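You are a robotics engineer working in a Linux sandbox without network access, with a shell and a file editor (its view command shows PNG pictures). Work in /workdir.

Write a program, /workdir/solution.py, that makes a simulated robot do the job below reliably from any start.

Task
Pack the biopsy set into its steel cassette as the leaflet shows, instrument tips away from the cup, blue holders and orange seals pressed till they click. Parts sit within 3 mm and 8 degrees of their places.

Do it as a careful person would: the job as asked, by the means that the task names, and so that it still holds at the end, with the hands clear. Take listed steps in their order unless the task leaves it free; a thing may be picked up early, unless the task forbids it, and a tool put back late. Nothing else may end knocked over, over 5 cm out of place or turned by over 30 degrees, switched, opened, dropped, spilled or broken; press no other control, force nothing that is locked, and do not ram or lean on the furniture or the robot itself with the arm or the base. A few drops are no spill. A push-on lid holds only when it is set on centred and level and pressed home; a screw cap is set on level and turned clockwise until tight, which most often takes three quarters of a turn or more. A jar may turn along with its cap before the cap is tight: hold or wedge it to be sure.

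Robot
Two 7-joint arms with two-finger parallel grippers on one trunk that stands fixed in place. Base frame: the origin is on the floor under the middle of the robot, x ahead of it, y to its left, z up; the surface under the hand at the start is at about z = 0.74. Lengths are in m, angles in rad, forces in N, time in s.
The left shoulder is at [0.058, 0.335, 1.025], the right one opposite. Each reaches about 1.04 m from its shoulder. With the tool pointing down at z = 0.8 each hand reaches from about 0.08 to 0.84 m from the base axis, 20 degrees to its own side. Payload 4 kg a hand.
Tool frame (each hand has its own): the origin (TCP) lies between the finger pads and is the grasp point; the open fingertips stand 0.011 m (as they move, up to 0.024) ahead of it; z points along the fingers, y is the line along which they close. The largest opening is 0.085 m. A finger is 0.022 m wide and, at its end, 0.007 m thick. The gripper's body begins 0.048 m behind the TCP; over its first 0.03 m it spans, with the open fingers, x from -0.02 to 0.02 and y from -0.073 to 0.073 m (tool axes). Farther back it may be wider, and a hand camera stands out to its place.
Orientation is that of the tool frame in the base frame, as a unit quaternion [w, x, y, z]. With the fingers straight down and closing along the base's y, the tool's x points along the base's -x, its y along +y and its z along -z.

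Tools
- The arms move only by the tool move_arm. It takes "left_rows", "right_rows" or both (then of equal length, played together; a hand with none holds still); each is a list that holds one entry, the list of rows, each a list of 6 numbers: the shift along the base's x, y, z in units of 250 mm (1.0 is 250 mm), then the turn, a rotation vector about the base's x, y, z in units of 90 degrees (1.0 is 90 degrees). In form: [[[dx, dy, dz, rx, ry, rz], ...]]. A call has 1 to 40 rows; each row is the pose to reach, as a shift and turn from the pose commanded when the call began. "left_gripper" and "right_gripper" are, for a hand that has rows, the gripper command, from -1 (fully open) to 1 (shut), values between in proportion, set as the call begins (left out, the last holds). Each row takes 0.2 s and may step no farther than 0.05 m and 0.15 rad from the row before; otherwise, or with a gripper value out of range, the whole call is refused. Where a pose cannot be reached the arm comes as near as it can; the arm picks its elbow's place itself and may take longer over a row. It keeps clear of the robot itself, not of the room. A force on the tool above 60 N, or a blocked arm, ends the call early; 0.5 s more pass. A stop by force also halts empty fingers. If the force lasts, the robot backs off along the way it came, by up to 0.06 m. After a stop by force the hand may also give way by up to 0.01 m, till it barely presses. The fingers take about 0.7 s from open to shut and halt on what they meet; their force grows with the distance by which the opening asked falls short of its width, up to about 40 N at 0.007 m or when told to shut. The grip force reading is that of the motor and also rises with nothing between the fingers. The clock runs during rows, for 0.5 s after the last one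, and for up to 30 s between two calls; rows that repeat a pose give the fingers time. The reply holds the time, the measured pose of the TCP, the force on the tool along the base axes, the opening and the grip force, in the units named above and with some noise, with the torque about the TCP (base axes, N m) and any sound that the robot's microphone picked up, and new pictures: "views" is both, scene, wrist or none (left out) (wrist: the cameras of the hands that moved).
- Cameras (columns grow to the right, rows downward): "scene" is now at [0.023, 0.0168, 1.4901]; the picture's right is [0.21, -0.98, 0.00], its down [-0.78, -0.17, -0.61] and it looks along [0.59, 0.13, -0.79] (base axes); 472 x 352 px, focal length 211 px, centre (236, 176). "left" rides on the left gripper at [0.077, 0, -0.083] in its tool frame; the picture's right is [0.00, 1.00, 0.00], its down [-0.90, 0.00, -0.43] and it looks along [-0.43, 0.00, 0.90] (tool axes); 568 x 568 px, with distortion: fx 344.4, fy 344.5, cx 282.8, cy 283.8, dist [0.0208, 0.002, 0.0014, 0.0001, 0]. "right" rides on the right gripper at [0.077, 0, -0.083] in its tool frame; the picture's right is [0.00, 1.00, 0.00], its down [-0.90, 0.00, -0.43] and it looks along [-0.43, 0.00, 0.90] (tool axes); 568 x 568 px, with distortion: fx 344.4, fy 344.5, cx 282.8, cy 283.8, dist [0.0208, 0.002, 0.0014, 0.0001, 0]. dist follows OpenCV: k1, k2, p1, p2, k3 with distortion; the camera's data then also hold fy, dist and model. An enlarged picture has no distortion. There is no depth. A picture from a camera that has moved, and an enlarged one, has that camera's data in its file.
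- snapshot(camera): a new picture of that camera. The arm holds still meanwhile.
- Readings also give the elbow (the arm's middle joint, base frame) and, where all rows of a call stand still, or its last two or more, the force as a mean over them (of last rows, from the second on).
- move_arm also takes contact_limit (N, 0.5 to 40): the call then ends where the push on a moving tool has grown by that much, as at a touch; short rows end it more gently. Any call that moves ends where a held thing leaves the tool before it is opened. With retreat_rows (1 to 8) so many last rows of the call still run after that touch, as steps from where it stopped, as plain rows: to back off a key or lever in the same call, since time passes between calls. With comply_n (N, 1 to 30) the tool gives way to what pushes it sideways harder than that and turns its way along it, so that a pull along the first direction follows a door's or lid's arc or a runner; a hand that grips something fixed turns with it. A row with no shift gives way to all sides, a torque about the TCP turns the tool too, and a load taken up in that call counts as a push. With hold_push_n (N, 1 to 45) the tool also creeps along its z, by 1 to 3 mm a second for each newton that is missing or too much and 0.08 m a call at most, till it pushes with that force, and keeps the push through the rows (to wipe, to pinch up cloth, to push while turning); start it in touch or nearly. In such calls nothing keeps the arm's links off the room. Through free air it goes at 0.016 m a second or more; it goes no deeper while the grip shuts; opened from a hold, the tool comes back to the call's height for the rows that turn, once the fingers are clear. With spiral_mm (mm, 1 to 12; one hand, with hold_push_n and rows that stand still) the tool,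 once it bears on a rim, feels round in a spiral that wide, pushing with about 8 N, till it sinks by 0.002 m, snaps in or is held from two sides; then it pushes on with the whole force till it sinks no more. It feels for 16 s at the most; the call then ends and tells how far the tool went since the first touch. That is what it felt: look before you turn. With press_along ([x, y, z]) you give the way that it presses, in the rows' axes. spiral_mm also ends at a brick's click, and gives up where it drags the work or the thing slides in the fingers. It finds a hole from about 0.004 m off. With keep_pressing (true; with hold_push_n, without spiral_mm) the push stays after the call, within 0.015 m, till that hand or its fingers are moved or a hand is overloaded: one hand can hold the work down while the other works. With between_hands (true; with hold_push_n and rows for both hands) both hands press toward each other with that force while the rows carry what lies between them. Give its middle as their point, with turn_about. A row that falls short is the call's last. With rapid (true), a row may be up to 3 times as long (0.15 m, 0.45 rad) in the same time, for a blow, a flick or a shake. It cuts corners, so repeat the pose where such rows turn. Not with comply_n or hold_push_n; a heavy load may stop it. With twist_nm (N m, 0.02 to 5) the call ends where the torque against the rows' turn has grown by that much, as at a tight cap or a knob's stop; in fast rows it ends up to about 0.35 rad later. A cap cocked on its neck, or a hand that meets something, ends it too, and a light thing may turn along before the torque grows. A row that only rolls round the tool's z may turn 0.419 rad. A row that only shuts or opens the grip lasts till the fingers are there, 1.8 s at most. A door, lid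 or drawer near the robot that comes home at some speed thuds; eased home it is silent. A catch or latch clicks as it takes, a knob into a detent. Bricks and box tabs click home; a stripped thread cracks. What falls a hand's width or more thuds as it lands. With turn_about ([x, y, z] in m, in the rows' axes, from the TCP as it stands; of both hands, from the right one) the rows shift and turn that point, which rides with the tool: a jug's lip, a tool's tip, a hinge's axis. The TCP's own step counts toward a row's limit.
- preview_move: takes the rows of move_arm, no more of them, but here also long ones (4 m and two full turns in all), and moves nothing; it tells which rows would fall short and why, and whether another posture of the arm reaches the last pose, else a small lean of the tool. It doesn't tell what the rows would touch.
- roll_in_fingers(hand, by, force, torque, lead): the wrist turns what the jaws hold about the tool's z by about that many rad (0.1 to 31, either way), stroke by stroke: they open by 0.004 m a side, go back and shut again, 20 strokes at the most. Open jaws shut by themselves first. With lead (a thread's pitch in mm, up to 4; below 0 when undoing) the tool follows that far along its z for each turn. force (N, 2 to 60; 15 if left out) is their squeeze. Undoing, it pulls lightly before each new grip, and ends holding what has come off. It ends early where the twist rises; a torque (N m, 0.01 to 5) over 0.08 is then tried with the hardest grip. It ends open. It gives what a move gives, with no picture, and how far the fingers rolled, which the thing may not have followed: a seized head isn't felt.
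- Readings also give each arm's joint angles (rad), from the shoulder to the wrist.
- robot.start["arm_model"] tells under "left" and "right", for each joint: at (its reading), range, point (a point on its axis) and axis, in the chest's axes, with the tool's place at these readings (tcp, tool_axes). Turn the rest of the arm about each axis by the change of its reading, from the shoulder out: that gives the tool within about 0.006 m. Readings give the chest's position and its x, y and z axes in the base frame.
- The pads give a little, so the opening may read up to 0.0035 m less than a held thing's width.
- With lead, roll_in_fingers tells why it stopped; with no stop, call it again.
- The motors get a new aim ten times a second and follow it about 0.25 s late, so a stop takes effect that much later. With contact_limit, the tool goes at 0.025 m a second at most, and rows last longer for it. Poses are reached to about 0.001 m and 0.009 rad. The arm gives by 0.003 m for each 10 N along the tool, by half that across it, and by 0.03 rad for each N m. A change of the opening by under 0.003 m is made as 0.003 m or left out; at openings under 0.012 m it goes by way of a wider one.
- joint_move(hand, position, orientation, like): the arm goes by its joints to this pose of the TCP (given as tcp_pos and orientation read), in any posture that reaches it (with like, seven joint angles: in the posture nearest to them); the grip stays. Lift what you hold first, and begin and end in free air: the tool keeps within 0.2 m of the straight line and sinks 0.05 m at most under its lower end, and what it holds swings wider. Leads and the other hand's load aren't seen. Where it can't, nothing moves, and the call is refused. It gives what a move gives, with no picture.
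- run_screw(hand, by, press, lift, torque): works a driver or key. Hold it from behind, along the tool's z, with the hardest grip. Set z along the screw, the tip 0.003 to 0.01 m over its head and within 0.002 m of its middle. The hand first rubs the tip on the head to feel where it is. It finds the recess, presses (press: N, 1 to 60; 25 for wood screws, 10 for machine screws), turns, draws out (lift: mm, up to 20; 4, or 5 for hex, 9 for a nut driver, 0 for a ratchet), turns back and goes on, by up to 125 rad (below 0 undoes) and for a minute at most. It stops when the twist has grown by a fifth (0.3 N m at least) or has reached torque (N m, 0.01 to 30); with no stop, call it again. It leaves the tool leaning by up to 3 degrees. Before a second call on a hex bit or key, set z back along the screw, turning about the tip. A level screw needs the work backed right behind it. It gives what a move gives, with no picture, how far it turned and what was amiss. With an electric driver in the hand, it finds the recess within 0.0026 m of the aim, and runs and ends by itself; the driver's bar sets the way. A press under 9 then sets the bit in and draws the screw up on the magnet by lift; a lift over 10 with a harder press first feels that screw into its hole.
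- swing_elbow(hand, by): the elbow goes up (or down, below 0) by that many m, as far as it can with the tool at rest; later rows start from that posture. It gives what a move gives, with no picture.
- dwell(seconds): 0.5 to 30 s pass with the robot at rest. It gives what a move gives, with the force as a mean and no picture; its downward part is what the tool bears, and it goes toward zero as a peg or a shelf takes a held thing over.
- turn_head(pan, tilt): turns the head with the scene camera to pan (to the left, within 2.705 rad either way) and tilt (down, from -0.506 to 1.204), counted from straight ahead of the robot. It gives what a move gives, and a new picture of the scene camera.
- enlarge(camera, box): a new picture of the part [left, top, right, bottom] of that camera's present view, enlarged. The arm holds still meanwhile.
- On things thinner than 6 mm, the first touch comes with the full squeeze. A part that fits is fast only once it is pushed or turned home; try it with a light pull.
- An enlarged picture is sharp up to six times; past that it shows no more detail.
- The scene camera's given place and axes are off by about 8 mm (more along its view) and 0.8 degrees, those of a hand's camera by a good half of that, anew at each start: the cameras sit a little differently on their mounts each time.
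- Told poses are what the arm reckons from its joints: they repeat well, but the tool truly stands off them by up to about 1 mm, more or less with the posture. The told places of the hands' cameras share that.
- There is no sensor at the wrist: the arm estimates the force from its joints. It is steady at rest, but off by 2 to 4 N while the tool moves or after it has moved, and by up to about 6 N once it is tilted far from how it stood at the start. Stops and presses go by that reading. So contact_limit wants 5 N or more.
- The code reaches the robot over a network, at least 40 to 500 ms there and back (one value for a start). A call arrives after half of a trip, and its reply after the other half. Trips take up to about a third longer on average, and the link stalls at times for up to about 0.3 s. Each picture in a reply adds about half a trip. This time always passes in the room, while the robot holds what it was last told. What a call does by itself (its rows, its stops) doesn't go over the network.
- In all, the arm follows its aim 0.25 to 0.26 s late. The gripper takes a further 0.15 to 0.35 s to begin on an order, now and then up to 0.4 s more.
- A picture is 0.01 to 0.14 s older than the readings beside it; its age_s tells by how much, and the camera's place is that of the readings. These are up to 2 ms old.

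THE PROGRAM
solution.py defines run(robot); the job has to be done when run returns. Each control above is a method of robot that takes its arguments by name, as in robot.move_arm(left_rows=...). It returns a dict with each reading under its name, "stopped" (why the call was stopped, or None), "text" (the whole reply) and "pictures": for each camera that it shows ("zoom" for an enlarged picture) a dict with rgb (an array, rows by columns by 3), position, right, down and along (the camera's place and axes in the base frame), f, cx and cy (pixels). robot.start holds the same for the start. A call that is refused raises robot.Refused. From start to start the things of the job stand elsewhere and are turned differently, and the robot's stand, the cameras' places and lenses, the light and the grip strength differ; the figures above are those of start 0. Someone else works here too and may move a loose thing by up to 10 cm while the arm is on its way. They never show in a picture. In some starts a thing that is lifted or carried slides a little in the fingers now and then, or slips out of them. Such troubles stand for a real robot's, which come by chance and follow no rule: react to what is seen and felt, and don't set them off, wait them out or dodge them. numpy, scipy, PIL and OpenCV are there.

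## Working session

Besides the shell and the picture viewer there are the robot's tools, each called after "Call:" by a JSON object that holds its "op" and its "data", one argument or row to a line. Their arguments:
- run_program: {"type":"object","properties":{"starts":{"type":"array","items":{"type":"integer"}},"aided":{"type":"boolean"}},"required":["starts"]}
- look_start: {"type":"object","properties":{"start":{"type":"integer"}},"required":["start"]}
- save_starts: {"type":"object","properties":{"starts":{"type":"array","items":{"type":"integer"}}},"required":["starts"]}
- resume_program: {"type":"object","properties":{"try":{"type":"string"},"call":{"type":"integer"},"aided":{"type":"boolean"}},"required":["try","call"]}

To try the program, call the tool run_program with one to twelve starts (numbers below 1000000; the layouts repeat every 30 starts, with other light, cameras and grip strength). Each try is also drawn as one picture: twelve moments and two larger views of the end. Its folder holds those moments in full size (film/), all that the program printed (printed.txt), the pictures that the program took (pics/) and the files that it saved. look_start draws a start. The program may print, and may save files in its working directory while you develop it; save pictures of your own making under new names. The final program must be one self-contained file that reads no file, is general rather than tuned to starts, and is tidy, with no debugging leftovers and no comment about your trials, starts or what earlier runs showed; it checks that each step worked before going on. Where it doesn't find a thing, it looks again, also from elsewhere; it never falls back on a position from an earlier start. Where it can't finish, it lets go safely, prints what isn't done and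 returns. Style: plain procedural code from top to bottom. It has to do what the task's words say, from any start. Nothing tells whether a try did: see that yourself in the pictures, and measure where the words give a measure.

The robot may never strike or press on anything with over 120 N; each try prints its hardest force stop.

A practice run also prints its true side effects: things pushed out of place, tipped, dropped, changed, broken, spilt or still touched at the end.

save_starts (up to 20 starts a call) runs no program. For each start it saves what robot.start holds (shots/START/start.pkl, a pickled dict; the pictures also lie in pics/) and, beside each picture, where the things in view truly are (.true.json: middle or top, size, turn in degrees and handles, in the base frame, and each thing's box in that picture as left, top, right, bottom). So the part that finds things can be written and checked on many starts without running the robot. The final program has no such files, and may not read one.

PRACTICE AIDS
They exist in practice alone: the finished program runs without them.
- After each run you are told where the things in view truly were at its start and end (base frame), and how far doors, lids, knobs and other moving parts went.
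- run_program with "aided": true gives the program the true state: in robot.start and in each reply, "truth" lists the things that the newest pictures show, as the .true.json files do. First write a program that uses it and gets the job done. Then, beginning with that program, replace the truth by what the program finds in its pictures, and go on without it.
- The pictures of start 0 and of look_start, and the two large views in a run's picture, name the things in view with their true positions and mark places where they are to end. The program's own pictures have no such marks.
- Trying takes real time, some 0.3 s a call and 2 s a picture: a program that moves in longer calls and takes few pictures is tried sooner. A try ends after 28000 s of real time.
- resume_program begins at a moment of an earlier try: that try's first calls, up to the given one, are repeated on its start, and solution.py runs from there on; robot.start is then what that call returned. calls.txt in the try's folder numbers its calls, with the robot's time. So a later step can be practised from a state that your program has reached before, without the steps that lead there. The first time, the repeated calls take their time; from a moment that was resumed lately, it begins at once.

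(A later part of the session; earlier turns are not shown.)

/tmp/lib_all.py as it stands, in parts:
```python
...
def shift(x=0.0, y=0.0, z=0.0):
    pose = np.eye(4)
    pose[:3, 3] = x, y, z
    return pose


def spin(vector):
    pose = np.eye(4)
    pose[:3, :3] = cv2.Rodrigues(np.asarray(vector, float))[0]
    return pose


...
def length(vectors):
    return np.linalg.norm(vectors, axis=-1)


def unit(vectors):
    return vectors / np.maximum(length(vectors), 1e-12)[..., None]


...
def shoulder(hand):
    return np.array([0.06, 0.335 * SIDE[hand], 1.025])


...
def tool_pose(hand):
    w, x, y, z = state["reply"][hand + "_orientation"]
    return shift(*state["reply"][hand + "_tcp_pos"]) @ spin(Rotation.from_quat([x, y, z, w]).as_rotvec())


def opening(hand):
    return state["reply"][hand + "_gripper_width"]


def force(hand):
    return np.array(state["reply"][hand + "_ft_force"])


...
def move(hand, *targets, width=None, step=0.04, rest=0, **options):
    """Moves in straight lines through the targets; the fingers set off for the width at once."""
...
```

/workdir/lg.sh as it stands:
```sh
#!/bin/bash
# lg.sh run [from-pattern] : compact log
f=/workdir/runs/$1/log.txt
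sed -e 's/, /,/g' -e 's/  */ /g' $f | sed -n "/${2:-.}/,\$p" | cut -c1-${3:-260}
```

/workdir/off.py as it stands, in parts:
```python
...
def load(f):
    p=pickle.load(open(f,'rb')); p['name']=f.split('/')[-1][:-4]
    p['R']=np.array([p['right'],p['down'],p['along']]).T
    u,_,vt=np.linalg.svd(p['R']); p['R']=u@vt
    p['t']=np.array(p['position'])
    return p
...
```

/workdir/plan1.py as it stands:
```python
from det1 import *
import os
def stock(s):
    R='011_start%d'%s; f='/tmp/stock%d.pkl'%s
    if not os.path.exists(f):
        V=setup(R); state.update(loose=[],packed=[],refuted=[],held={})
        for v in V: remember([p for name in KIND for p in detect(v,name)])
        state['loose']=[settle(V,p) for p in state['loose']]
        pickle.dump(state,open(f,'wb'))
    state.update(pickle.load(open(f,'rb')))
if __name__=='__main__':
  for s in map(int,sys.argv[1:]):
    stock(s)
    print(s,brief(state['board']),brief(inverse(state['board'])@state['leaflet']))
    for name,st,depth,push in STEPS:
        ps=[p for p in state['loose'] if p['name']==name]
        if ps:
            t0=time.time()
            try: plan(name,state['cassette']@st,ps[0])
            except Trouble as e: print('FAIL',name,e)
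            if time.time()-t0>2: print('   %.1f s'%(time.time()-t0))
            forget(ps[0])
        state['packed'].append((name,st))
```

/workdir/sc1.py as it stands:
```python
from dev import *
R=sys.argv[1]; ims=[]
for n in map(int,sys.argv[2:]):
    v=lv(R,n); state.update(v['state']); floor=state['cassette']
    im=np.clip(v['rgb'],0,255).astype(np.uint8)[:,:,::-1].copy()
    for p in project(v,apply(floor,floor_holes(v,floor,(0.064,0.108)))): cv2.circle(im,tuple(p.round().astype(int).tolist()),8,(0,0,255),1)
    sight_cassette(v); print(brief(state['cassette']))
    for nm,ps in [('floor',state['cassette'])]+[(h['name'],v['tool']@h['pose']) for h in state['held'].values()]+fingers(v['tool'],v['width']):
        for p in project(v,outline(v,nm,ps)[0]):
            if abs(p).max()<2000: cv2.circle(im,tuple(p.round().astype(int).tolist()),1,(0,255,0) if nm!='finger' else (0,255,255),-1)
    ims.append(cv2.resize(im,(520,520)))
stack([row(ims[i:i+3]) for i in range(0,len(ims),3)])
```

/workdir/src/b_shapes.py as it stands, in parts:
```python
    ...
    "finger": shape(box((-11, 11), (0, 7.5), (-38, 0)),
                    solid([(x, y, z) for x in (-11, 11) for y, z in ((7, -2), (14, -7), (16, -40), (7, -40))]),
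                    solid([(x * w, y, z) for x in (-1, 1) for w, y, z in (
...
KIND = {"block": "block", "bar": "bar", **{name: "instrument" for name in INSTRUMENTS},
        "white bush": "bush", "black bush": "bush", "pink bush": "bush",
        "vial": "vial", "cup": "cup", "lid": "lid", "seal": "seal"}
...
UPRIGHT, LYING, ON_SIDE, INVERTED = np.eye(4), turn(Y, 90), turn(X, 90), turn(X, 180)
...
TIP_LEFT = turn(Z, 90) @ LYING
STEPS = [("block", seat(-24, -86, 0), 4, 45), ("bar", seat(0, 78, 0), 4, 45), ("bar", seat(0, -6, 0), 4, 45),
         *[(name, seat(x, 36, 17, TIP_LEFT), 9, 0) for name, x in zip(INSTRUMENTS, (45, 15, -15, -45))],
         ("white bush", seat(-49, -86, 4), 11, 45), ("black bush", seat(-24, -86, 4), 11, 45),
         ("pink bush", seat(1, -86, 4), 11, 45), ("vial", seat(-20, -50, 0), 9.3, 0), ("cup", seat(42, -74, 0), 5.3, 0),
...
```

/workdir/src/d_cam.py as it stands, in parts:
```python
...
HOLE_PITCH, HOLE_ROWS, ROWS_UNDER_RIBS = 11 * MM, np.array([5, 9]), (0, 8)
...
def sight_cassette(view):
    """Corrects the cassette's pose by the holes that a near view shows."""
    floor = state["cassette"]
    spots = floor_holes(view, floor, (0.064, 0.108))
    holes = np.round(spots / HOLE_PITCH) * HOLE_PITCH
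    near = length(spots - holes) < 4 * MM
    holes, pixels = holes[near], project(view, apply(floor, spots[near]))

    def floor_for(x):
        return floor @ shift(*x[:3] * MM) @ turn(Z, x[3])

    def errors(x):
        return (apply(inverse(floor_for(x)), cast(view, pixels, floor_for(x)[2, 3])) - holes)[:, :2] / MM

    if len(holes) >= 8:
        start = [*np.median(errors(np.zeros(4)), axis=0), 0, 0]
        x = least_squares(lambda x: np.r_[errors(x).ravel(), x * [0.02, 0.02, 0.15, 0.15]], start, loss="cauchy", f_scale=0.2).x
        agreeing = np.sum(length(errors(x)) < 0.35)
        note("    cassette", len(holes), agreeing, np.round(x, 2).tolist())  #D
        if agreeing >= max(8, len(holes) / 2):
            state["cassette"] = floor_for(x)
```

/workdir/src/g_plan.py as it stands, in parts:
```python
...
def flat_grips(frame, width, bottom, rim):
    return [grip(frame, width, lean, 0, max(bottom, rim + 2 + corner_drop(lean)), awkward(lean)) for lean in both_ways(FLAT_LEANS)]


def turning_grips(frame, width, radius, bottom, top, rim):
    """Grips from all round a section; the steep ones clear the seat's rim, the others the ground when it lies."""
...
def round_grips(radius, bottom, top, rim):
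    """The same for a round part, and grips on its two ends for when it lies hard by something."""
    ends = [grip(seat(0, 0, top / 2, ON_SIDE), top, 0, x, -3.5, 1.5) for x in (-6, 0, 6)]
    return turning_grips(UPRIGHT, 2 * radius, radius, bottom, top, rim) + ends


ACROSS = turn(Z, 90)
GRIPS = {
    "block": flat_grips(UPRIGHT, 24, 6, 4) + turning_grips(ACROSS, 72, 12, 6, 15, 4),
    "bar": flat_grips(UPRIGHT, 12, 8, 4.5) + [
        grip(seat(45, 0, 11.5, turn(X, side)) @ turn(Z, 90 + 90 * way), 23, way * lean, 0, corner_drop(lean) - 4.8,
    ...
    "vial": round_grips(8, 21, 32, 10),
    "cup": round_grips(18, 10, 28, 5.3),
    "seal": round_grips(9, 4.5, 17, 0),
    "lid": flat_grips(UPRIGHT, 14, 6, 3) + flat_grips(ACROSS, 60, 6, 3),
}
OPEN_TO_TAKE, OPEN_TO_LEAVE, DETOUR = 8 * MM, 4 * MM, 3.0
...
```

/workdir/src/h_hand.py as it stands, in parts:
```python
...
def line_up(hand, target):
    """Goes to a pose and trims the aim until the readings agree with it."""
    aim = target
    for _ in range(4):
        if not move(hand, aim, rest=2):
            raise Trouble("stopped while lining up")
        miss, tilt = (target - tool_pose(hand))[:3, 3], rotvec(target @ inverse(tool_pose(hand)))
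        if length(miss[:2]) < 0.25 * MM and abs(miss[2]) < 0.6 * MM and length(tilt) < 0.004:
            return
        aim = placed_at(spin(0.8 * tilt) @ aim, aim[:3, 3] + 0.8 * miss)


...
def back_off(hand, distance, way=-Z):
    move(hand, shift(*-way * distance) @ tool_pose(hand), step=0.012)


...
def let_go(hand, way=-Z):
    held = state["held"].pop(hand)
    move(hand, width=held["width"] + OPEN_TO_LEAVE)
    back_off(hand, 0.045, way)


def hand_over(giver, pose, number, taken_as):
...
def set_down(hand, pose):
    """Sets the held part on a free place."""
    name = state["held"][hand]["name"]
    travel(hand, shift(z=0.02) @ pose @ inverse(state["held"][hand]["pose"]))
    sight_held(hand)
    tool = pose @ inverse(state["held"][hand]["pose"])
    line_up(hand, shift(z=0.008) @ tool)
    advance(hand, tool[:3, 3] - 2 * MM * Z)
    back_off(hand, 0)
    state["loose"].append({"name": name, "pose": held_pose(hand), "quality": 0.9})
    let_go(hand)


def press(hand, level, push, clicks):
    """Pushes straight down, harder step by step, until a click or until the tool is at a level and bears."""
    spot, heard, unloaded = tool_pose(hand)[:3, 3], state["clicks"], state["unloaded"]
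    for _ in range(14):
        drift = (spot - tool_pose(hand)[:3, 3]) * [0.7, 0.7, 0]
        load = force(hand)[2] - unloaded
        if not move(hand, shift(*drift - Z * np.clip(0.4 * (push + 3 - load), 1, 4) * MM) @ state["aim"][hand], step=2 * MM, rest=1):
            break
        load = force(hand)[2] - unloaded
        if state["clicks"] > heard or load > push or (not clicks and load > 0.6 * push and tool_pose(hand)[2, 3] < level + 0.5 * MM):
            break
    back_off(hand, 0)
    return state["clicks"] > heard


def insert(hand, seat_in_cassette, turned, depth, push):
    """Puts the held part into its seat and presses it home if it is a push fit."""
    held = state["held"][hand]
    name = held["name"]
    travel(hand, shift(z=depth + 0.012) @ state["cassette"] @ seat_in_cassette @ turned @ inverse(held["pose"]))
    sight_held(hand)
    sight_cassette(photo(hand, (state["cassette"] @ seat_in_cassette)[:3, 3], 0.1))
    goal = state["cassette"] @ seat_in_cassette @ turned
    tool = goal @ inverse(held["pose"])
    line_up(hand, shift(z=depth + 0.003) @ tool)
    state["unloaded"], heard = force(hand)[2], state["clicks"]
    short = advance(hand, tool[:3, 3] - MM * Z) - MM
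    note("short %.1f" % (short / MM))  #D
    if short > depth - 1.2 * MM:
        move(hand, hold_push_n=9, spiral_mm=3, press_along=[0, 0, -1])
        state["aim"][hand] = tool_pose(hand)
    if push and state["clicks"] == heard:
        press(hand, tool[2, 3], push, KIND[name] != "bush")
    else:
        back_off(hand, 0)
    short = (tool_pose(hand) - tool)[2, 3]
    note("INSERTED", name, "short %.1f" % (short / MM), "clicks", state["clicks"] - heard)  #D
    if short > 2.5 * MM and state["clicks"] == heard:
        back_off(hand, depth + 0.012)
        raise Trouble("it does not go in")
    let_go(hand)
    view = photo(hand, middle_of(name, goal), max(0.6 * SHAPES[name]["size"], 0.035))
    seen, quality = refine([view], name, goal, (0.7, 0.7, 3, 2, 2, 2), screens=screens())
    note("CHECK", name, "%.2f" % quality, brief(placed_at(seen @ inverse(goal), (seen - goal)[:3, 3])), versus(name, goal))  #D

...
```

View /workdir/m.png

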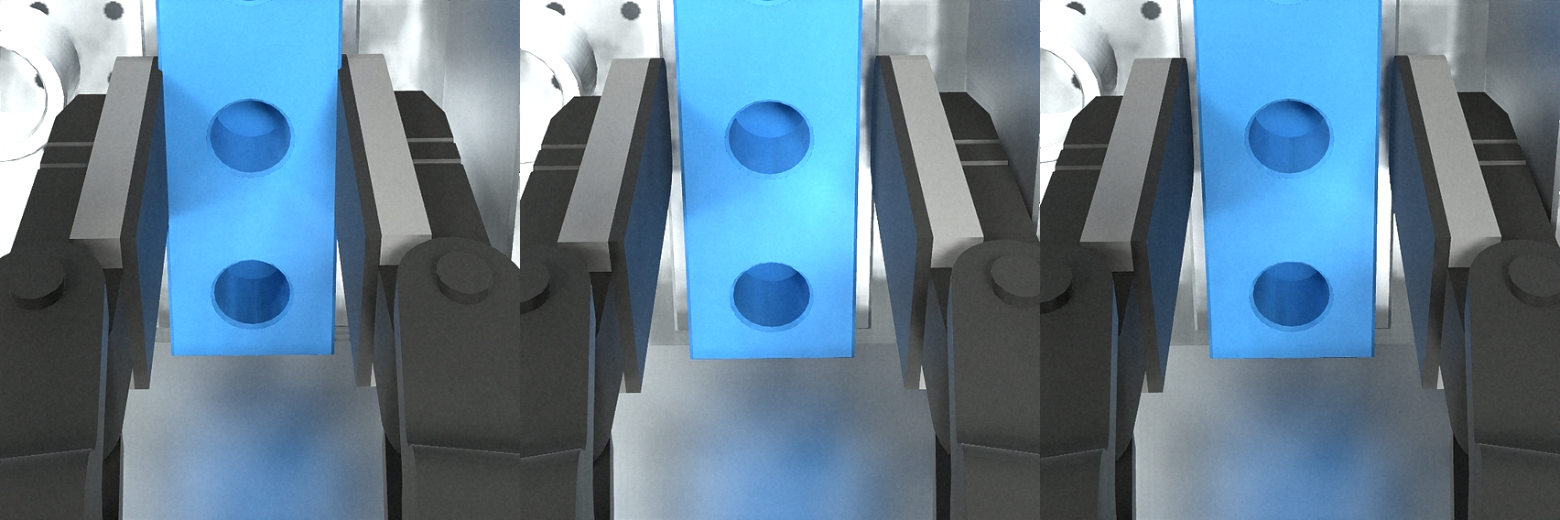

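```bash
cd /workdir; python3 - <<'E'
import json,glob,pickle
for f in glob.glob('shots/9/pics/*.true.json'):
    d=json.load(open(f)); d=d if isinstance(d,list) else d.get('things',d)
    for t in d:
        if 'cassette' in t['name']: print(t)
for n in (24,25,26,27,28,33,35,41,43,47):
    v=pickle.load(open('runs/012_start1/v%03d.pkl'%n,'rb'))
    print(n,[(t['name'][:14],t['centre'],t['foot_top_z'],t['tilt']) for t in v['state']['truth'] if 'instrument cas' in t['name'] or 'silicone' in t['name']])
E
grep -h TRUTH runs/00[789]_start6/log.txt | cut -c1-400 | head
```

```text
{'name': 'cassette lid', 'centre': [0.552, -0.05, 0.766], 'size': [0.284, 0.146, 0.021], 'yaw': -90.0, 'tilt': 0, 'foot_top_z': [0.756, 0.777], 'box': [204, 175, 274, 206]}
{'name': 'instrument cassette', 'centre': [0.715, -0.05, 0.775], 'size': [0.284, 0.146, 0.054], 'yaw': -90.0, 'tilt': 0, 'foot_top_z': [0.748, 0.802], 'box': [205, 144, 269, 175]}
{'name': 'cassette lid', 'centre': [0.552, -0.05, 0.766], 'size': [0.284, 0.146, 0.021], 'yaw': -90.0, 'tilt': 0, 'foot_top_z': [0.756, 0.777], 'box': [295, 176, 548, 300]}
{'name': 'instrument cassette', 'centre': [0.715, -0.05, 0.775], 'size': [0.284, 0.146, 0.054], 'yaw': -90.0, 'tilt': 0, 'foot_top_z': [0.748, 0.802], 'box': [295, 307, 522, 416]}
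{'name': 'cassette lid', 'centre': [0.552, -0.05, 0.766], 'size': [0.284, 0.146, 0.021], 'yaw': -90.0, 'tilt': 0, 'foot_top_z': [0.756, 0.777], 'box': [-4, 154, 230, 296]}
{'name': 'instrument cassette', 'centre': [0.715, -0.05, 0.775], 'size': [0.284, 0.146, 0.054], 'yaw': -90.0, 'tilt': 0, 'foot_top_z': [0.748, 0.802], 'box': [-4, 304, 236, 425]}
24 [('notched silico', [0.407, 0.241, 0.752], [0.74, 0.765], 76), ('notched silico', [0.689, 0.246, 0.754], [0.748, 0.76], 90), ('silicone guide', [0.695, -0.255, 0.755], [0.748, 0.763], 0), ('instrument cas', [0.665, 0.0, 0.775], [0.748, 0.802], 0)]
25 [('notched silico', [0.407, 0.241, 0.752], [0.74, 0.765], 76), ('notched silico', [0.689, 0.246, 0.754], [0.748, 0.76], 90), ('silicone guide', [0.641, -0.086, 0.775], [0.767, 0.783], 1), ('instrument cas', [0.665, 0.0, 0.775], [0.748, 0.802], 0)]
26 [('notched silico', [0.407, 0.241, 0.752], [0.74, 0.765], 76), ('notched silico', [0.689, 0.246, 0.754], [0.748, 0.76], 90), ('silicone guide', [0.641, -0.086, 0.775], [0.767, 0.783], 1), ('instrument cas', [0.665, 0.0, 0.775], [0.748, 0.802], 0)]
27 [('notched silico', [0.407, 0.241, 0.752], [0.74, 0.765], 76), ('notched silico', [0.689, 0.246, 0.754], [0.748, 0.76], 90), ('silicone guide', [0.641, -0.089, 0.767], [0.758, 0.777], 3), ('instrument cas', [0.665, -0.002, 0.781], [0.747, 0.814], 3)]
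28 [('notched silico', [0.407, 0.241, 0.752], [0.74, 0.765], 76), ('notched silico', [0.689, 0.246, 0.754], [0.748, 0.76], 90), ('silicone guide', [0.641, -0.089, 0.767], [0.758, 0.777], 3)]
33 [('notched silico', [0.407, 0.241, 0.752], [0.74, 0.765], 76), ('notched silico', [0.666, 0.078, 0.778], [0.766, 0.79], 1), ('silicone guide', [0.641, -0.089, 0.767], [0.758, 0.777], 3), ('instrument cas', [0.665, -0.002, 0.781], [0.747, 0.814], 3)]
35 [('notched silico', [0.407, 0.241, 0.752], [0.74, 0.764], 76), ('notched silico', [0.664, 0.066, 0.762], [0.752, 0.772], 109), ('silicone guide', [0.64, -0.085, 0.761], [0.753, 0.768], 0), ('instrument cas', [0.664, 0.001, 0.775], [0.748, 0.802], 0)]
41 [('notched silico', [0.666, -0.008, 0.783], [0.771, 0.794], 0), ('notched silico', [0.664, 0.066, 0.762], [0.752, 0.772], 109), ('silicone guide', [0.64, -0.085, 0.761], [0.753, 0.768], 0), ('instrument cas', [0.664, 0.001, 0.775], [0.748, 0.802], 0)]
43 [('notched silico', [0.665, -0.006, 0.765], [0.753, 0.776], 0), ('notched silico', [0.665, 0.063, 0.762], [0.752, 0.771], 108), ('silicone guide', [0.641, -0.086, 0.761], [0.753, 0.768], 0), ('instrument cas', [0.665, 0.0, 0.775], [0.748, 0.802], 0)]
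47 [('notched silico', [0.665, -0.006, 0.765], [0.753, 0.776], 0), ('notched silico', [0.665, 0.063, 0.762], [0.752, 0.771], 108), ('silicone guide', [0.641, -0.086, 0.761], [0.753, 0.768], 0), ('instrument cas', [0.665, 0.0, 0.775], [0.748, 0.802], 0)]
TRUTH [('silicone guide block', [0.592, -0.186, 0.76], -90.0, 0, [0.752, 0.767])]
TRUTH [('silicone guide block', [0.592, -0.187, 0.76], -90.0, 0, [0.752, 0.767])]
TRUTH [('white guide bush', [0.567, -0.187, 0.78], -90.0, 3, [0.765, 0.795])]
TRUTH [('black guide bush', [0.592, -0.186, 0.775], -90.0, 1, [0.761, 0.79])]
TRUTH [('white guide bush', [0.567, -0.187, 0.78], -89.0, 3, [0.765, 0.795]), ('black guide bush', [0.593, -0.186, 0.771], -90.0, 4, [0.756, 0.786]), ('pink guide bush', [0.668, -0.459, 0.754], -77.0, 0, [0.74, 0.769])]
TRUTH [('white guide bush', [0.568, -0.187, 0.771], -90.0, 0, [0.756, 0.785]), ('black guide bush', [0.593, -0.186, 0.771], -90.0, 4, [0.756, 0.786]), ('pink guide bush', [0.668, -0.459, 0.754], -77.0, 0, [0.74, 0.769])]
```

```bash
cd /workdir
python3 - <<'E'
p='/workdir/src/g_plan.py'; s=open(p).read()
s=s.replace('flat_grips(UPRIGHT, 24, 6, 4) + turning_grips(ACROSS, 72, 12, 6, 15, 4)','flat_grips(UPRIGHT, 24, 8, 6) + turning_grips(ACROSS, 72, 12, 6, 15, 6)')
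s=s.replace('flat_grips(UPRIGHT, 12, 8, 4.5)','flat_grips(UPRIGHT, 12, 11, 7.5)')
s=s.replace('round_grips(18, 10, 28, 5.3)','round_grips(18, 12, 28, 7)').replace('round_grips(9, 4.5, 17, 0)','round_grips(9, 5.5, 17, 1.5)')
s=s.replace('flat_grips(UPRIGHT, 14, 6, 3) + flat_grips(ACROSS, 60, 6, 3)','flat_grips(UPRIGHT, 14, 8, 4.5) + flat_grips(ACROSS, 60, 8, 4.5)')
open(p,'w').write(s)
p='/workdir/src/b_shapes.py'; s=open(p).read()
s=s.replace('((7, -2), (14, -7), (16, -40), (7, -40))','((7, -2), (13.5, -7), (14.5, -40), (7, -40))')
open(p,'w').write(s)
p='/workdir/src/d_cam.py'; s=open(p).read()
s=s.replace('''    holes = np.round(spots / HOLE_PITCH) * HOLE_PITCH
    near = length(spots - holes) < 4 * MM
''','''    slip = np.angle(np.exp(2j * np.pi * spots / HOLE_PITCH).sum(axis=0)) / (2 * np.pi) * HOLE_PITCH
    holes = np.round((spots - slip) / HOLE_PITCH) * HOLE_PITCH
    near = length(spots - slip - holes) < 2.5 * MM
''').replace('''        start = [*np.median(errors(np.zeros(4)), axis=0), 0, 0]
        x = least_squares(lambda x: np.r_[errors(x).ravel(), x * [0.02, 0.02, 0.15, 0.15]], start, loss="cauchy", f_scale=0.2).x''','''        x = least_squares(lambda x: np.r_[errors(x).ravel(), x * [0.02, 0.02, 0.15, 0.15]], [*slip / MM, 0],
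                          loss="cauchy", f_scale=0.2).x''')
open(p,'w').write(s)
p='/workdir/src/h_hand.py'; s=open(p).read()
s=s.replace('if length(miss[:2]) < 0.25 * MM and abs(miss[2]) < 0.6 * MM and length(tilt) < 0.004:','if length(miss[:2]) < 0.35 * MM and abs(miss[2]) < 1.2 * MM and length(tilt) < 0.006:')
s=s.replace('spin(0.8 * tilt) @ aim, aim[:3, 3] + 0.8 * miss','spin(0.6 * tilt) @ aim, aim[:3, 3] + 0.6 * miss')
i=s.index('def press('); j=s.index('def insert(')
s=s[:i]+'''def press(hand, level, push, unloaded, clicks):
    """Pushes straight down, harder step by step, until a click or until the tool is at a level and bears."""
    spot, heard = tool_pose(hand)[:3, 3], state["clicks"]
    for _ in range(16):
        load = force(hand) - unloaded
        if state["clicks"] > heard or load[2] > push or (not clicks and load[2] > 0.6 * push and tool_pose(hand)[2, 3] < level):
            break
        down = np.clip(0.5 * (push + 2 - load[2]), 1, 5) * MM
        aside = 0.5 * (spot - tool_pose(hand)[:3, 3]) + 0.1 * MM * load + 0.1 * down * unit(shoulder(hand) - spot)
        if not move(hand, shift(*aside[:2], -down) @ state["aim"][hand], step=2.6 * MM, rest=1):
            break
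    return state["clicks"] > heard


'''+s[j:]
s=s.replace('''    state["unloaded"], heard = force(hand)[2], state["clicks"]''','''    unloaded, heard = force(hand), state["clicks"]''')
s=s.replace('''        press(hand, tool[2, 3], push, KIND[name] != "bush")
    else:
        back_off(hand, 0)
    short = (tool_pose(hand) - tool)[2, 3]
''','''        press(hand, tool[2, 3] + MM, push, unloaded, KIND[name] != "bush")
    short = (tool_pose(hand) - tool)[2, 3]
    back_off(hand, 0.5 * MM)
''')
s=s.replace('''    move(hand, width=held["width"] + OPEN_TO_LEAVE)
    back_off''','''    move(hand, width=held["width"] + OPEN_TO_LEAVE)
    if state["reply"][hand + "_grasp_force"] > 10:
        move(hand, width=opening(hand) + OPEN_TO_LEAVE)
    back_off''')
s=s.replace("    back_off(hand, 0)\n    state[\"loose\"]","    back_off(hand, 0.3 * MM)\n    state[\"loose\"]")
open(p,'w').write(s)
p='/workdir/src/b_shapes.py'; s=open(p).read()
s=s.replace(', 45), ',', 50), ').replace(', 4, 45),',', 4, 50),').replace(', 11, 45)',', 11, 50)')
open(p,'w').write(s)
E
tail -8 src/b_shapes.py; ./build.sh
```

```text
STEPS = [("block", seat(-24, -86, 0), 4, 50), ("bar", seat(0, 78, 0), 4, 50), ("bar", seat(0, -6, 0), 4, 50),
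         *[(name, seat(x, 36, 17, TIP_LEFT), 9, 0) for name, x in zip(INSTRUMENTS, (45, 15, -15, -45))],
         ("white bush", seat(-49, -86, 4), 11, 50), ("black bush", seat(-24, -86, 4), 11, 50),
         ("pink bush", seat(1, -86, 4), 11, 50), ("vial", seat(-20, -50, 0), 9.3, 0), ("cup", seat(42, -74, 0), 5.3, 0),
         ("lid", seat(0, 0, 35.5, turn(Z, 90)), 14, 0),
         ("seal", seat(0, 130, 38.5), 11, 50), ("seal", seat(0, -130, 38.5), 11, 50)]


1429 solution.py
```

Call:
{"op": "run_program", "data": {
  "starts": [1,6],
  "aided": true
}}

```text
start 1: the program ran to its end; ended at 1281 s after 641 calls; force stops 0; side effects: none; picture: runs/014_start1/film.png
truly, at the start (base frame, m): ball probe middle [0.518, 0.204, 0.765], turned 180.0 degrees; blunt obturator middle [0.518, 0.272, 0.765], turned 180.0 degrees; tissue tamper middle [0.518, 0.17, 0.765], turned 180.0 degrees; depth gauge middle [0.517, 0.239, 0.765], turned -180.0 degrees; white guide bush middle [0.637, -0.269, 0.762], turned -70.0 degrees; black guide bush middle [0.698, -0.305, 0.746], turned 3.0 degrees; pink guide bush middle [0.388, 0.012, 0.754], turned 171.0 degrees; small steel cup middle [0.645, -0.189, 0.762], turned -73.0 degrees; steam indicator vial middle [0.469, -0.241, 0.764], turned 176.0 degrees; cassette lid middle [0.502, 0.0, 0.766], turned -90.0 degrees; notched silicone bar middle [0.407, 0.241, 0.752], turned 180.0 degrees; notched silicone bar middle [0.689, 0.246, 0.754], turned 140.0 degrees; silicone guide block middle [0.695, -0.255, 0.755], turned -90.0 degrees; tamper seal middle [0.834, -0.301, 0.748], turned -116.0 degrees; tamper seal middle [0.531, -0.271, 0.756], turned -179.0 degrees; biopsy set board middle [0.585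, 0.0, 0.755], turned -90.0 degrees
truly, at the end (base frame, m): ball probe middle [0.62, 0.044, 0.769], turned -90.0 degrees; blunt obturator middle [0.651, 0.044, 0.769], turned -90.0 degrees; tissue tamper middle [0.68, 0.044, 0.769], turned -90.0 degrees; depth gauge middle [0.71, 0.043, 0.769], turned -90.0 degrees; pink guide bush middle [0.667, -0.086, 0.771], turned 90.0 degrees; small steel cup middle [0.708, -0.074, 0.766], turned -44.0 degrees; cassette lid middle [0.666, 0.0, 0.798], turned -90.0 degrees; notched silicone bar middle [0.666, -0.006, 0.764], turned 90.0 degrees; notched silicone bar middle [0.666, 0.078, 0.764], turned 90.0 degrees; silicone guide block middle [0.642, -0.086, 0.76], turned -90.0 degrees; tamper seal middle [0.666, -0.13, 0.8], turned -68.0 degrees

start 6: the program ran to its end; ended at 991 s after 542 calls; force stops 0; side effects: none; picture: runs/014_start6/film.png
truly, at the start (base frame, m): ball probe middle [0.468, 0.104, 0.765], turned 180.0 degrees; blunt obturator middle [0.468, 0.172, 0.765], turned 180.0 degrees; tissue tamper middle [0.468, 0.07, 0.765], turned 180.0 degrees; depth gauge middle [0.467, 0.139, 0.765], turned -180.0 degrees; white guide bush middle [0.56, -0.325, 0.762], turned -90.0 degrees; black guide bush middle [0.56, -0.365, 0.762], turned -90.0 degrees; pink guide bush middle [0.668, -0.459, 0.754], turned -77.0 degrees; small steel cup middle [0.443, -0.499, 0.754], turned -86.0 degrees; steam indicator vial middle [0.716, -0.221, 0.756], turned -80.0 degrees; cassette lid middle [0.452, -0.1, 0.766], turned -90.0 degrees; notched silicone bar middle [0.659, 0.107, 0.754], turned -51.0 degrees; notched silicone bar middle [0.426, 0.284, 0.746], turned 26.0 degrees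; silicone guide block middle [0.645, -0.355, 0.755], turned -90.0 degrees; tamper seal middle [0.342, -0.371, 0.749], turned -94.0 degrees; tamper seal middle [0.588, -0.469, 0.748], turned -125.0 degrees; biopsy set board middle [0.535, -0.1, 0.755], turned -90.0 degrees
truly, at the end (base frame, m): ball probe middle [0.569, -0.057, 0.769], turned -90.0 degrees; blunt obturator middle [0.6, -0.055, 0.769], turned -90.0 degrees; tissue tamper middle [0.629, -0.058, 0.769], turned -91.0 degrees; depth gauge middle [0.66, -0.057, 0.769], turned -90.0 degrees; white guide bush middle [0.566, -0.187, 0.771], turned -112.0 degrees; small steel cup middle [0.657, -0.175, 0.766], turned -146.0 degrees; cassette lid middle [0.615, -0.101, 0.798], turned -90.0 degrees; notched silicone bar middle [0.614, -0.107, 0.764], turned 90.0 degrees; notched silicone bar middle [0.614, -0.023, 0.764], turned 90.0 degrees; silicone guide block middle [0.59, -0.187, 0.76], turned -90.0 degrees; tamper seal middle [0.342, -0.371, 0.749], turned -94.0 degrees; tamper seal middle [0.614, 0.029, 0.8], turned -79.0 degrees
Not done: seal
```

```bash
cd /workdir; cat > ev.sh <<'E'
#!/bin/bash
# events only
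/workdir/lg.sh $1 "${2:-STEP}" 400 | grep -v -e ' stock ' -e ' photo ' -e settled | grep -E -v '^ ?[0-9.]+ [0-9]+ [lr] \[.* [0-9.]+$' | sed -E 's/^ ?([0-9.]+) [0-9]+ /\1 /; s/ yaw [-0-9.]+//; s/TRUE est-true/T/' | cut -c1-${3:-200}
E
chmod +x ev.sh; ./ev.sh 014_start1
```

```text
145.5 STEP block
179.0 examine block 0.78/0 0.78/0 0.33/97 0.38/88 0.75/179 0.78/0 0.38/91 0.32/94 0.76/179 [695.5,-254.3,747.2] [-0.0,0.1,0.2] T [0.6,0.7,-0.3] tilt 0 (est 0.1)
179.0 plan block 0.63 20 | take right g7 0.0 [689,-254,782,0,-16,0] | seat right g7 0.6 [635,-85,785,0,-16,0]
186.2 last look block 0.91 0.87 [0.1,-0.2,-0.2] [0.0,-0.0,-0.0] T [0.7,0.5,0.4] tilt 0 (est 0.1)
203.2 in hand block 0.88 [-0.3,-0.3,0.6] [0.0,-0.2,-0.2] T [0.3,1.2,-0.4] tilt 0 (est 0.5)
205.5 cassette 54 53 [-0.18,0.04,0.04,0.01]
214.3 r [634.7,-85.3,790.5] [0.1,-16.4,-0.3] err [-0.2,0.1,5.0] F [0.9,-1.3,1.4] w 0.0239 33.9 stopped in row 4 (right hand): the force on the tool changed by as much as was asked; the commanded pose 
214.3 short 4.3
224.3 r [634.1,-86.9,786.8] [1.0,-17.1,-0.9] err [-0.6,-1.6,-3.7] F [0.7,-1.2,3.1] w 0.0239 33.5 the right tool went since the first touch: [-0.0014,-0.0016,0.0002] stopped in row 1 (right hand): it s
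232.0 r [634.1,-86.6,784.5] [1.3,-18.4,-0.7] err [4.2,2.2,22.7] F [-3.8,-3.6,33.0] w 0.0239 33.8 heard: snap
233.4 INSERTED block short -1.7 clicks 1
238.6 CHECK block 0.85 [0.3,-0.8,1.6] [0.2,-1.5,-0.5] T [0.7,1.9,-0.4] tilt 0 (est 0.0)
238.6 STEP bar
254.6 examine bar 0.74/90 0.27/3 0.74/90 0.45/89 0.22/6 0.74/90 0.45/90 [679.5,253.3,754.2] [83.8,39.6,39.6] T [-0.6,0.0,0.1] tilt 90 (est 90.3)
254.6 plan bar 4.12 21 | take left g11 0.8 [717,281,773,0,0,51] | meeting left g11 0.2 [539,22,902,-29,-8,29] | take right g7 0.1 [510,-30,898,62,1,19] | seat right g7 0.0 [659,79,787,0,-16,0]
263.4 last look bar 0.87 0.98 [-0.3,-0.4,-0.1] [0.1,-0.1,0.0] T [-0.9,-0.3,-0.0] tilt 90 (est 90.3)
281.6 in hand bar 0.71 [-0.3,-0.6,0.6] [-0.1,-0.2,0.2] T [-0.8,-0.2,-0.3] tilt 59 (est 59.8)
288.5 last look bar 0.69 0.71 [0.1,0.5,0.2] [-0.0,-0.2,0.2] T [-0.7,0.3,-0.1] tilt 59 (est 59.6)
313.7 in hand bar 0.68 [0.8,-0.4,-0.3] [-0.1,-0.1,-0.1] T [0.5,0.9,-0.2] tilt 0 (est 0.1)
316.1 cassette 64 63 [0.31,-0.85,0.28,-0.17]
324.7 short 0.7
334.1 r [657.3,77.5,786.2] [0.8,-17.5,-0.0] err [4.0,2.8,29.5] F [-7.4,-5.9,37.5] w 0.012 33.9 heard: snap
335.7 INSERTED bar short -1.0 clicks 1
340.6 CHECK bar 0.72 [0.5,-0.1,0.6] [0.8,-1.1,-0.1] T [0.6,1.2,-0.2] tilt 0 (est 0.0)
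340.6 STEP bar
357.1 examine bar 0.46/84 0.37/2 0.60/81 0.45/91 0.48/87 0.42/90 [395.3,244.0,751.3] [70.7,50.9,64.2] T [-0.7,0.1,1.0] tilt 76 (est 81.4)
357.1 plan bar 3.70 12 | take left g12 0.5 [415,287,776,-10,-2,75] | meeting left g12 0.1 [542,24,903,-31,0,27] | take right g7 0.1 [510,-30,898,62,1,19] | seat right g7 0.0 [659,-6,788,0,-16,0]
366.4 last look bar 0.70 0.97 [0.2,0.1,-0.1] [0.2,-0.0,-0.0] T [-0.5,0.2,0.9] tilt 76 (est 81.4)
384.5 in hand bar 0.63 [-0.4,-0.8,0.4] [-0.3,-0.2,-0.3] T [-0.7,0.6,0.4] tilt 55 (est 59.6)
391.5 last look bar 0.61 0.75 [0.8,0.5,-0.2] [-0.0,-0.1,0.0] T [0.1,1.1,0.2] tilt 56 (est 59.6)
417.6 in hand bar 0.88 [-0.2,-0.9,0.2] [-0.7,-0.1,0.0] T [0.1,1.3,-0.3] tilt 2 (est 0.8)
419.9 cassette 90 89 [-0.23,-0.0,-0.4,0.01]
428.6 r [660.3,-6.7,791.6] [0.7,-16.3,0.2] err [0.2,0.0,5.0] F [-0.6,-0.2,2.6] w 0.0124 33.2 stopped in row 4 (right hand): the force on the tool changed by as much as was asked; the commanded pose no
428.6 short 4.2
440.6 r [659.1,-7.5,788.2] [1.3,-16.8,-0.2] err [-1.2,-0.8,-3.4] F [0.9,1.5,1.3] w 0.012 33.3 the right tool went since the first touch: [-0.0012,-0.001,-0.0027] stopped in row 1 (right hand): it sank
449.9 r [659.0,-7.0,786.2] [1.6,-17.9,-0.1] err [5.1,2.1,28.0] F [-6.2,-3.5,37.1] w 0.012 33.5 heard: snap
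451.4 INSERTED bar short -1.2 clicks 1
456.5 CHECK bar 0.81 [-0.2,-0.2,-0.8] [0.5,-0.9,0.3] T [0.4,1.1,-0.6] tilt 0 (est 0.0)
456.5 STEP purple gauge
472.7 examine purple gauge 0.52/89 0.46/89 0.41/89 0.52/89 0.44/90 [509.9,238.8,764.7] [-0.7,89.7,-0.3] T [-0.6,-0.2,-0.3] tilt 15 (est 89.7)
472.7 plan purple gauge 0.82 62 | take left g16 0.5 [510,239,785,-1,0,0] | seat left g16 0.3 [705,36,788,-12,-12,89]
481.7 last look purple gauge 0.49 0.69 [-0.0,-0.2,-0.0] [-0.0,-0.0,-0.2] T [-0.6,-0.4,-0.4] tilt 15 (est 89.7)
499.0 in hand purple gauge 0.52 [-0.5,-0.1,1.0] [-0.0,-0.1,-0.2] T [0.3,-1.3,-1.7] tilt 1 (est 90.3)
501.4 cassette 58 52 [-1.3,-1.46,0.14,-0.08]
508.9 short -1.4
510.1 INSERTED purple gauge short -1.4 clicks 0
515.4 CHECK purple gauge 0.66 [-0.2,-0.2,-2.6] [-0.8,0.2,-0.5] T [0.1,-0.8,0.1] tilt 15 (est 90.0)
515.4 STEP green tamper
527.4 examine green tamper 0.45/87 0.50/90 0.44/88 0.48/87 0.41/90 [510.2,170.6,764.3] [0.1,90.5,-0.3] T [-0.3,0.5,-0.7] tilt 15 (est 90.5)
527.4 plan green tamper 0.17 4 | take right g17 0.1 [507,165,784,15,-7,-1] | seat right g17 0.1 [674,31,789,-6,-18,90]
543.0 last look green tamper 0.49 0.40 [0.4,0.6,-0.0] [-0.0,-0.0,0.5] T [0.1,1.2,-0.8] tilt 15 (est 90.5)
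560.7 in hand green tamper 0.64 [-1.0,-0.1,1.8] [0.0,1.4,-0.1] T [0.9,0.4,-2.0] tilt 15 (est 88.7)
563.1 cassette 60 60 [0.89,1.2,-0.07,0.26]
568.3 short -0.5
569.4 INSERTED green tamper short -0.5 clicks 0
574.4 CHECK green tamper 0.71 [0.2,0.1,-3.2] [0.2,0.0,0.1] T [0.8,-0.6,0.0] tilt 15 (est 90.0)
574.4 STEP yellow obturator
590.6 examine yellow obturator 0.57/90 0.52/91 0.47/88 0.51/91 [508.8,272.4,764.8] [-0.5,90.2,-1.0] T [-1.7,0.4,-0.2] tilt 15 (est 90.2)
590.6 plan yellow obturator 0.13 3 | take right g18 0.1 [502,267,785,14,-16,-2] | seat right g18 0.1 [645,29,789,1,-24,91]
605.6 last look yellow obturator 0.64 0.57 [1.0,0.8,-0.0] [-0.0,-0.0,0.7] T [-0.7,1.2,-0.2] tilt 15 (est 90.2)
625.7 in hand yellow obturator 0.63 [0.2,-0.4,0.3] [0.0,-0.9,-0.1] T [0.3,-0.4,-0.8] tilt 14 (est 90.7)
628.1 cassette 47 46 [-0.15,0.09,0.15,-0.03]
635.6 short -0.2
636.9 INSERTED yellow obturator short -0.2 clicks 0
641.9 CHECK yellow obturator 0.52 [0.1,0.2,0.2] [-0.3,0.0,-0.2] T [-0.3,-0.6,0.2] tilt 14 (est 90.0)
641.9 STEP red probe
658.6 examine red probe 0.49/91 0.49/92 0.48/88 0.48/88 0.43/91 [510.3,205.9,760.5] [-0.0,92.1,0.7] T [-0.2,1.0,-4.8] tilt 15 (est 92.1)
658.6 plan red probe 1.00 55 | take right g17 0.1 [508,200,780,15,-6,-1] | seat right g17 0.9 [620,33,790,6,-6,90]
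673.5 last look red probe 0.64 0.58 [0.7,0.6,-0.0] [-0.0,0.0,0.3] T [0.6,1.6,-4.8] tilt 15 (est 92.1)
693.4 in hand red probe 0.62 [0.3,-0.2,-1.8] [0.0,-1.0,-0.2] T [0.4,0.7,-3.0] tilt 2 (est 91.2)
695.8 cassette 46 45 [0.16,0.25,0.04,0.04]
704.9 short -0.6
706.2 INSERTED red probe short -0.6 clicks 0
711.2 CHECK red probe 0.54 [-0.4,-0.5,-3.8] [0.2,-0.0,0.2] T [0.8,0.5,0.2] tilt 15 (est 90.0)
711.2 STEP white bush
722.4 examine white bush 0.74/0 0.72/0 0.31/87 0.33/89 0.38/175 0.23/3 0.73/0 0.32/89 0.32/89 0.40/178 [637.3,-268.1,747.2] [0.1,0.8,-0.4] T [0.5,0.8,-0.2] tilt 0 (est 0.8)
722.4 plan white bush 0.11 11 | take right g12 0.0 [635,-268,788,0,-7,0] | seat right g12 0.1 [613,-86,797,0,-8,0]
729.3 last look white bush 0.92 0.92 [0.0,-0.2,-0.0] [-0.0,0.0,-0.0] T [0.5,0.6,0.5] tilt 0 (est 0.9)
744.8 in hand white bush 0.88 [-0.1,-0.6,0.8] [-0.2,-0.2,-0.0] T [0.3,1.2,-1.0] tilt 1 (est 0.5)
747.2 cassette 46 45 [-0.32,0.1,-0.01,0.02]
753.0 r [613.1,-86.4,806.7] [0.2,-8.1,0.1] err [-0.5,0.0,10.5] F [-0.6,-0.2,2.2] w 0.012 33.4 stopped in row 5 (right hand): the force on the tool changed by as much as was asked; the commanded pose n
753.0 short 8.9
767.0 INSERTED white bush short -4.7 clicks 0
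772.4 CHECK white bush 0.85 [0.4,0.2,-1.3] [0.2,0.6,-0.1] T [-0.9,0.1,-0.3] tilt 0 (est 0.0)
772.4 STEP black bush
782.5 examine black bush 0.64/89 0.30/4 0.67/87 0.39/176 0.28/174 0.40/86 0.37/92 0.41/178 [695.1,-290.1,743.3] [57.8,72.7,-59.8] T [0.5,0.8,-2.1] tilt 86 (est 87.4)
782.5 plan black bush 6.76 73 | take right g18 1.8 [702,-319,768,12,14,-76] | place right g18 1.8 [665,-250,779,54,-54,78] | take right g12 0.1 [662,-227,788,-2,-8,-30] | seat right g12 0.0 [638,-87,7
790.2 last look black bush 0.79 0.71 [-0.2,-0.7,-0.1] [-0.1,-0.0,-0.3] T [0.3,0.1,0.6] tilt 86 (est 87.3)
812.5 in hand black bush 0.83 [-1.0,0.0,2.2] [-0.1,2.5,-0.3] T [1.0,1.8,-0.3] tilt 1 (est 2.6)
832.9 examine black bush 0.70/1 0.70/1 0.26/87 0.27/89 0.30/178 0.71/0 0.27/86 0.30/89 0.32/175 [664.4,-230.4,747.8] [-0.1,0.9,-0.0] T [0.7,0.6,0.4] tilt 0 (est 0.9)
832.9 plan black bush 0.11 14 | take right g12 0.1 [662,-231,789,1,-7,15] | seat right g12 0.0 [638,-87,797,1,-8,15]
839.0 last look black bush 0.89 0.63 [-0.2,-0.1,-0.1] [-0.0,0.0,0.1] T [0.5,0.5,0.5] tilt 0 (est 1.0)
854.1 in hand black bush 0.82 [-0.3,-0.3,0.7] [-0.4,-0.5,-0.1] T [0.6,1.1,-0.6] tilt 1 (est 0.8)
856.4 cassette 53 52 [0.14,-0.04,-0.17,0.06]
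865.2 r [638.5,-87.0,806.4] [1.8,-8.5,15.4] err [-0.4,-0.1,10.8] F [0.4,0.3,1.5] w 0.0128 33.6 stopped in row 5 (right hand): the force on the tool changed by as much as was asked; the commanded pose 
865.2 short 9.1
879.5 INSERTED black bush short -4.3 clicks 0
884.7 CHECK black bush 0.80 [0.4,0.1,-2.3] [0.5,1.0,-0.0] T [-0.6,1.2,-0.5] tilt 3 (est 0.0)
884.7 STEP pink bush
901.3 examine pink bush 0.77/0 0.77/0 0.27/87 0.23/88 0.31/177 0.77/0 0.33/177 [387.1,12.6,740.7] [-0.1,-0.1,-0.3] T [-0.9,0.6,1.2] tilt 0 (est 0.1)
901.3 plan pink bush 0.14 12 | take right g12 0.1 [387,9,781,6,-6,90] | seat right g12 0.0 [663,-87,796,1,-8,15]
914.1 last look pink bush 0.88 0.87 [1.0,1.0,-0.1] [-0.1,-0.0,-0.0] T [0.1,1.6,1.1] tilt 0 (est 0.2)
928.7 in hand pink bush 0.85 [-0.3,-0.5,0.7] [-0.1,-1.2,-0.0] T [0.4,0.4,-0.1] tilt 1 (est 1.1)
931.0 cassette 54 53 [0.36,-0.02,0.12,0.03]
940.0 r [663.8,-86.7,805.0] [0.8,-9.1,15.3] err [0.4,0.2,9.0] F [0.0,-0.7,3.1] w 0.0128 33.7 stopped in row 5 (right hand): the force on the tool changed by as much as was asked; the commanded pose no
940.0 short 7.8
954.1 INSERTED pink bush short -4.0 clicks 0
959.2 CHECK pink bush 0.85 [0.0,-0.0,-1.3] [-0.4,0.6,-0.0] T [-0.2,0.3,-0.3] tilt 0 (est 0.0)
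959.2 STEP vial
969.7 examine vial 0.69/0 0.69/1 0.38/177 0.69/1 0.25/88 0.42/177 [469.8,-239.6,746.6] [0.8,0.2,-0.6] T [0.9,1.2,-1.4] tilt 0 (est 0.8)
969.7 plan vial 0.02 2 | take left g13 0.0 [467,-235,792,-8,-14,-60] | seat left g13 0.0 [640,-47,796,-4,-16,-29]
983.2 last look vial 0.77 0.76 [-1.5,-0.6,-0.0] [-0.1,-0.0,-0.0] T [-0.6,0.6,0.1] tilt 0 (est 0.7)
1001.9 in hand vial 0.73 [-0.4,0.2,0.0] [0.6,0.1,0.2] T [-1.2,0.5,-0.2] tilt 1 (est 0.5)
1004.3 cassette 55 53 [-0.62,-0.46,0.32,-0.28]
1009.9 l [639.4,-47.1,804.9] [-4.9,-15.2,-29.8] err [-0.6,-0.4,9.8] F [0.4,-1.2,-0.5] w 0.0155 33.4 stopped in row 4 (left hand): the force on the tool changed by as much as was asked; the commanded p
1009.9 short 8.4
1013.1 l [638.8,-46.9,796.0] [-5.0,-16.0,-29.4] err [-0.6,0.2,-8.9] F [1.9,0.6,0.3] w 0.0155 33.8 the left tool went since the first touch: [-0.0006,0.0001,-0.009] stopped in row 1 (left hand): it san
1014.3 INSERTED vial short -0.5 clicks 0
1019.3 CHECK vial 0.76 [0.2,-0.2,-3.7] [-0.0,-1.4,-0.1] T [-1.3,0.8,0.5] tilt 0 (est 0.0)
1019.3 STEP cup
1035.6 examine cup 0.59/0 0.60/1 0.30/92 0.55/179 0.58/2 0.31/90 0.24/88 0.53/179 [645.7,-187.4,747.0] [1.2,0.6,1.5] T [0.8,1.3,-1.0] tilt 0 (est 1.3)
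1035.6 plan cup 0.06 2 | take right g13 0.0 [640,-187,783,-1,-15,-14] | seat right g13 0.0 [701,-76,787,2,-16,15]
1042.1 last look cup 0.61 0.69 [-0.3,-0.4,-0.1] [-0.1,0.0,0.1] T [0.5,0.9,0.3] tilt 0 (est 1.3)
1060.7 in hand cup 0.75 [-0.8,-0.3,1.7] [-0.2,1.0,-0.0] T [0.2,1.0,-1.2] tilt 2 (est 1.4)
1063.1 cassette 24 23 [0.81,0.31,-0.13,0.26]
1070.6 short -1.0
1071.9 INSERTED cup short -1.0 clicks 0
1076.8 CHECK cup 0.75 [0.2,0.1,-0.5] [-1.1,-0.2,0.2] T [0.8,0.4,0.3] tilt 0 (est 0.0)
1076.8 STEP lid
1086.4 examine lid 0.63/0 0.67/0 0.65/0 [502.6,1.5,755.4] [0.0,0.4,90.2] T [0.7,1.5,-0.2] tilt 0 (est 0.3)
1086.4 plan lid 0.10 2 | take right g18 0.1 [498,2,783,0,-16,0] | seat right g18 0.0 [660,0,816,0,-16,0]
1094.4 last look lid 0.67 0.61 [-0.0,0.0,0.1] [0.0,0.0,-0.0] T [0.7,1.6,-0.1] tilt 0 (est 0.3)
1109.8 in hand lid 0.51 [-0.5,0.2,-0.5] [-0.0,0.8,0.1] T [0.5,0.4,0.0] tilt 1 (est 1.3)
1112.2 cassette 61 61 [0.24,0.44,-0.1,0.01]
1121.1 r [661.2,0.0,824.8] [0.6,-15.5,0.2] err [-0.5,-0.7,11.3] F [0.3,-1.4,0.7] w 0.0601 33.4 stopped in row 5 (right hand): the force on the tool changed by as much as was asked; the commanded pose 
1121.1 short 10.5
1122.3 INSERTED lid short 10.5 clicks 0
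1123.8 TROUBLE lid it does not go in
1123.8 plan lid 0.04 1 | seat right g18 0.0 [661,1,814,0,-15,0]
1127.1 in hand lid 0.51 [-0.0,0.4,0.0] [0.1,0.2,-0.0] T [0.4,-0.7,0.8] tilt 1 (est 0.4)
1129.5 cassette 63 61 [0.01,-0.45,-0.11,0.03]
1139.1 short 1.0
1140.2 INSERTED lid short 1.0 clicks 0
1145.7 CHECK lid 0.66 [0.5,0.4,-0.0] [0.4,-0.1,0.1] T [-0.3,0.1,0.1] tilt 0 (est 0.0)
1145.7 STEP seal
1156.7 examine seal 0.82/1 0.85/0 0.38/90 0.38/90 0.63/179 0.85/0 0.37/90 0.37/91 0.63/179 [532.0,-270.0,747.7] [-0.2,-0.1,1.8] T [1.0,1.1,0.2] tilt 0 (est 0.3)
1156.7 plan seal 0.06 6 | take left g13 0.0 [529,-264,777,-8,-15,-58] | seat left g13 0.0 [660,135,820,-6,-15,-44]
1170.1 last look seal 0.98 0.76 [-1.6,-0.5,0.0] [0.0,0.0,0.0] T [-0.6,0.6,0.5] tilt 0 (est 0.2)
1189.6 in hand seal 0.88 [-0.4,-0.0,0.7] [-0.3,0.1,-0.1] T [-0.7,0.0,-0.3] tilt 1 (est 0.8)
1192.0 cassette 30 27 [-1.37,-0.35,0.49,-0.36]
1201.0 short 0.9
1207.5 l [660.4,133.5,818.3] [-5.8,-16.5,-44.6] err [3.1,-1.6,17.9] F [-2.9,2.2,24.5] w 0.0176 33.8 heard: snap
1208.9 INSERTED seal short -2.6 clicks 1
1213.8 CHECK seal 0.99 [0.4,-0.1,-0.1] [-0.2,-0.3,0.0] T [-0.8,0.8,-0.4] tilt 0 (est 0.0)
1213.8 STEP seal
1229.5 examine seal 0.79/0 0.81/0 0.37/90 0.30/88 0.61/179 0.82/1 0.35/89 0.36/90 0.62/179 [835.0,-300.9,739.6] [-0.9,-0.9,2.8] T [0.9,0.2,0.1] tilt 0 (est 1.3)
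1229.5 plan seal 0.12 5 | take right g13 0.1 [828,-301,769,-1,-17,3] | seat right g13 0.0 [660,-135,820,6,-15,45]
1234.9 last look seal 0.91 0.93 [-0.0,-0.2,-0.1] [0.1,0.1,-0.1] T [0.8,-0.0,0.5] tilt 0 (est 1.1)
1251.0 in hand seal 0.79 [-0.1,0.1,0.4] [0.2,-0.8,0.0] T [0.3,-0.2,-0.5] tilt 1 (est 1.0)
1253.3 cassette 45 44 [1.41,0.38,-0.76,0.23]
1262.8 short 1.4
1269.1 r [662.0,-134.3,817.7] [6.6,-17.2,44.9] err [3.7,1.5,19.3] F [-6.4,-3.6,28.6] w 0.0176 33.8 heard: snap
1270.6 INSERTED seal short -2.2 clicks 1
1275.6 CHECK seal 0.97 [0.2,0.1,0.5] [0.1,-0.0,0.1] T [0.3,0.1,-1.2] tilt 0 (est 0.0)
```

View /workdir/runs/014_start1/film.png

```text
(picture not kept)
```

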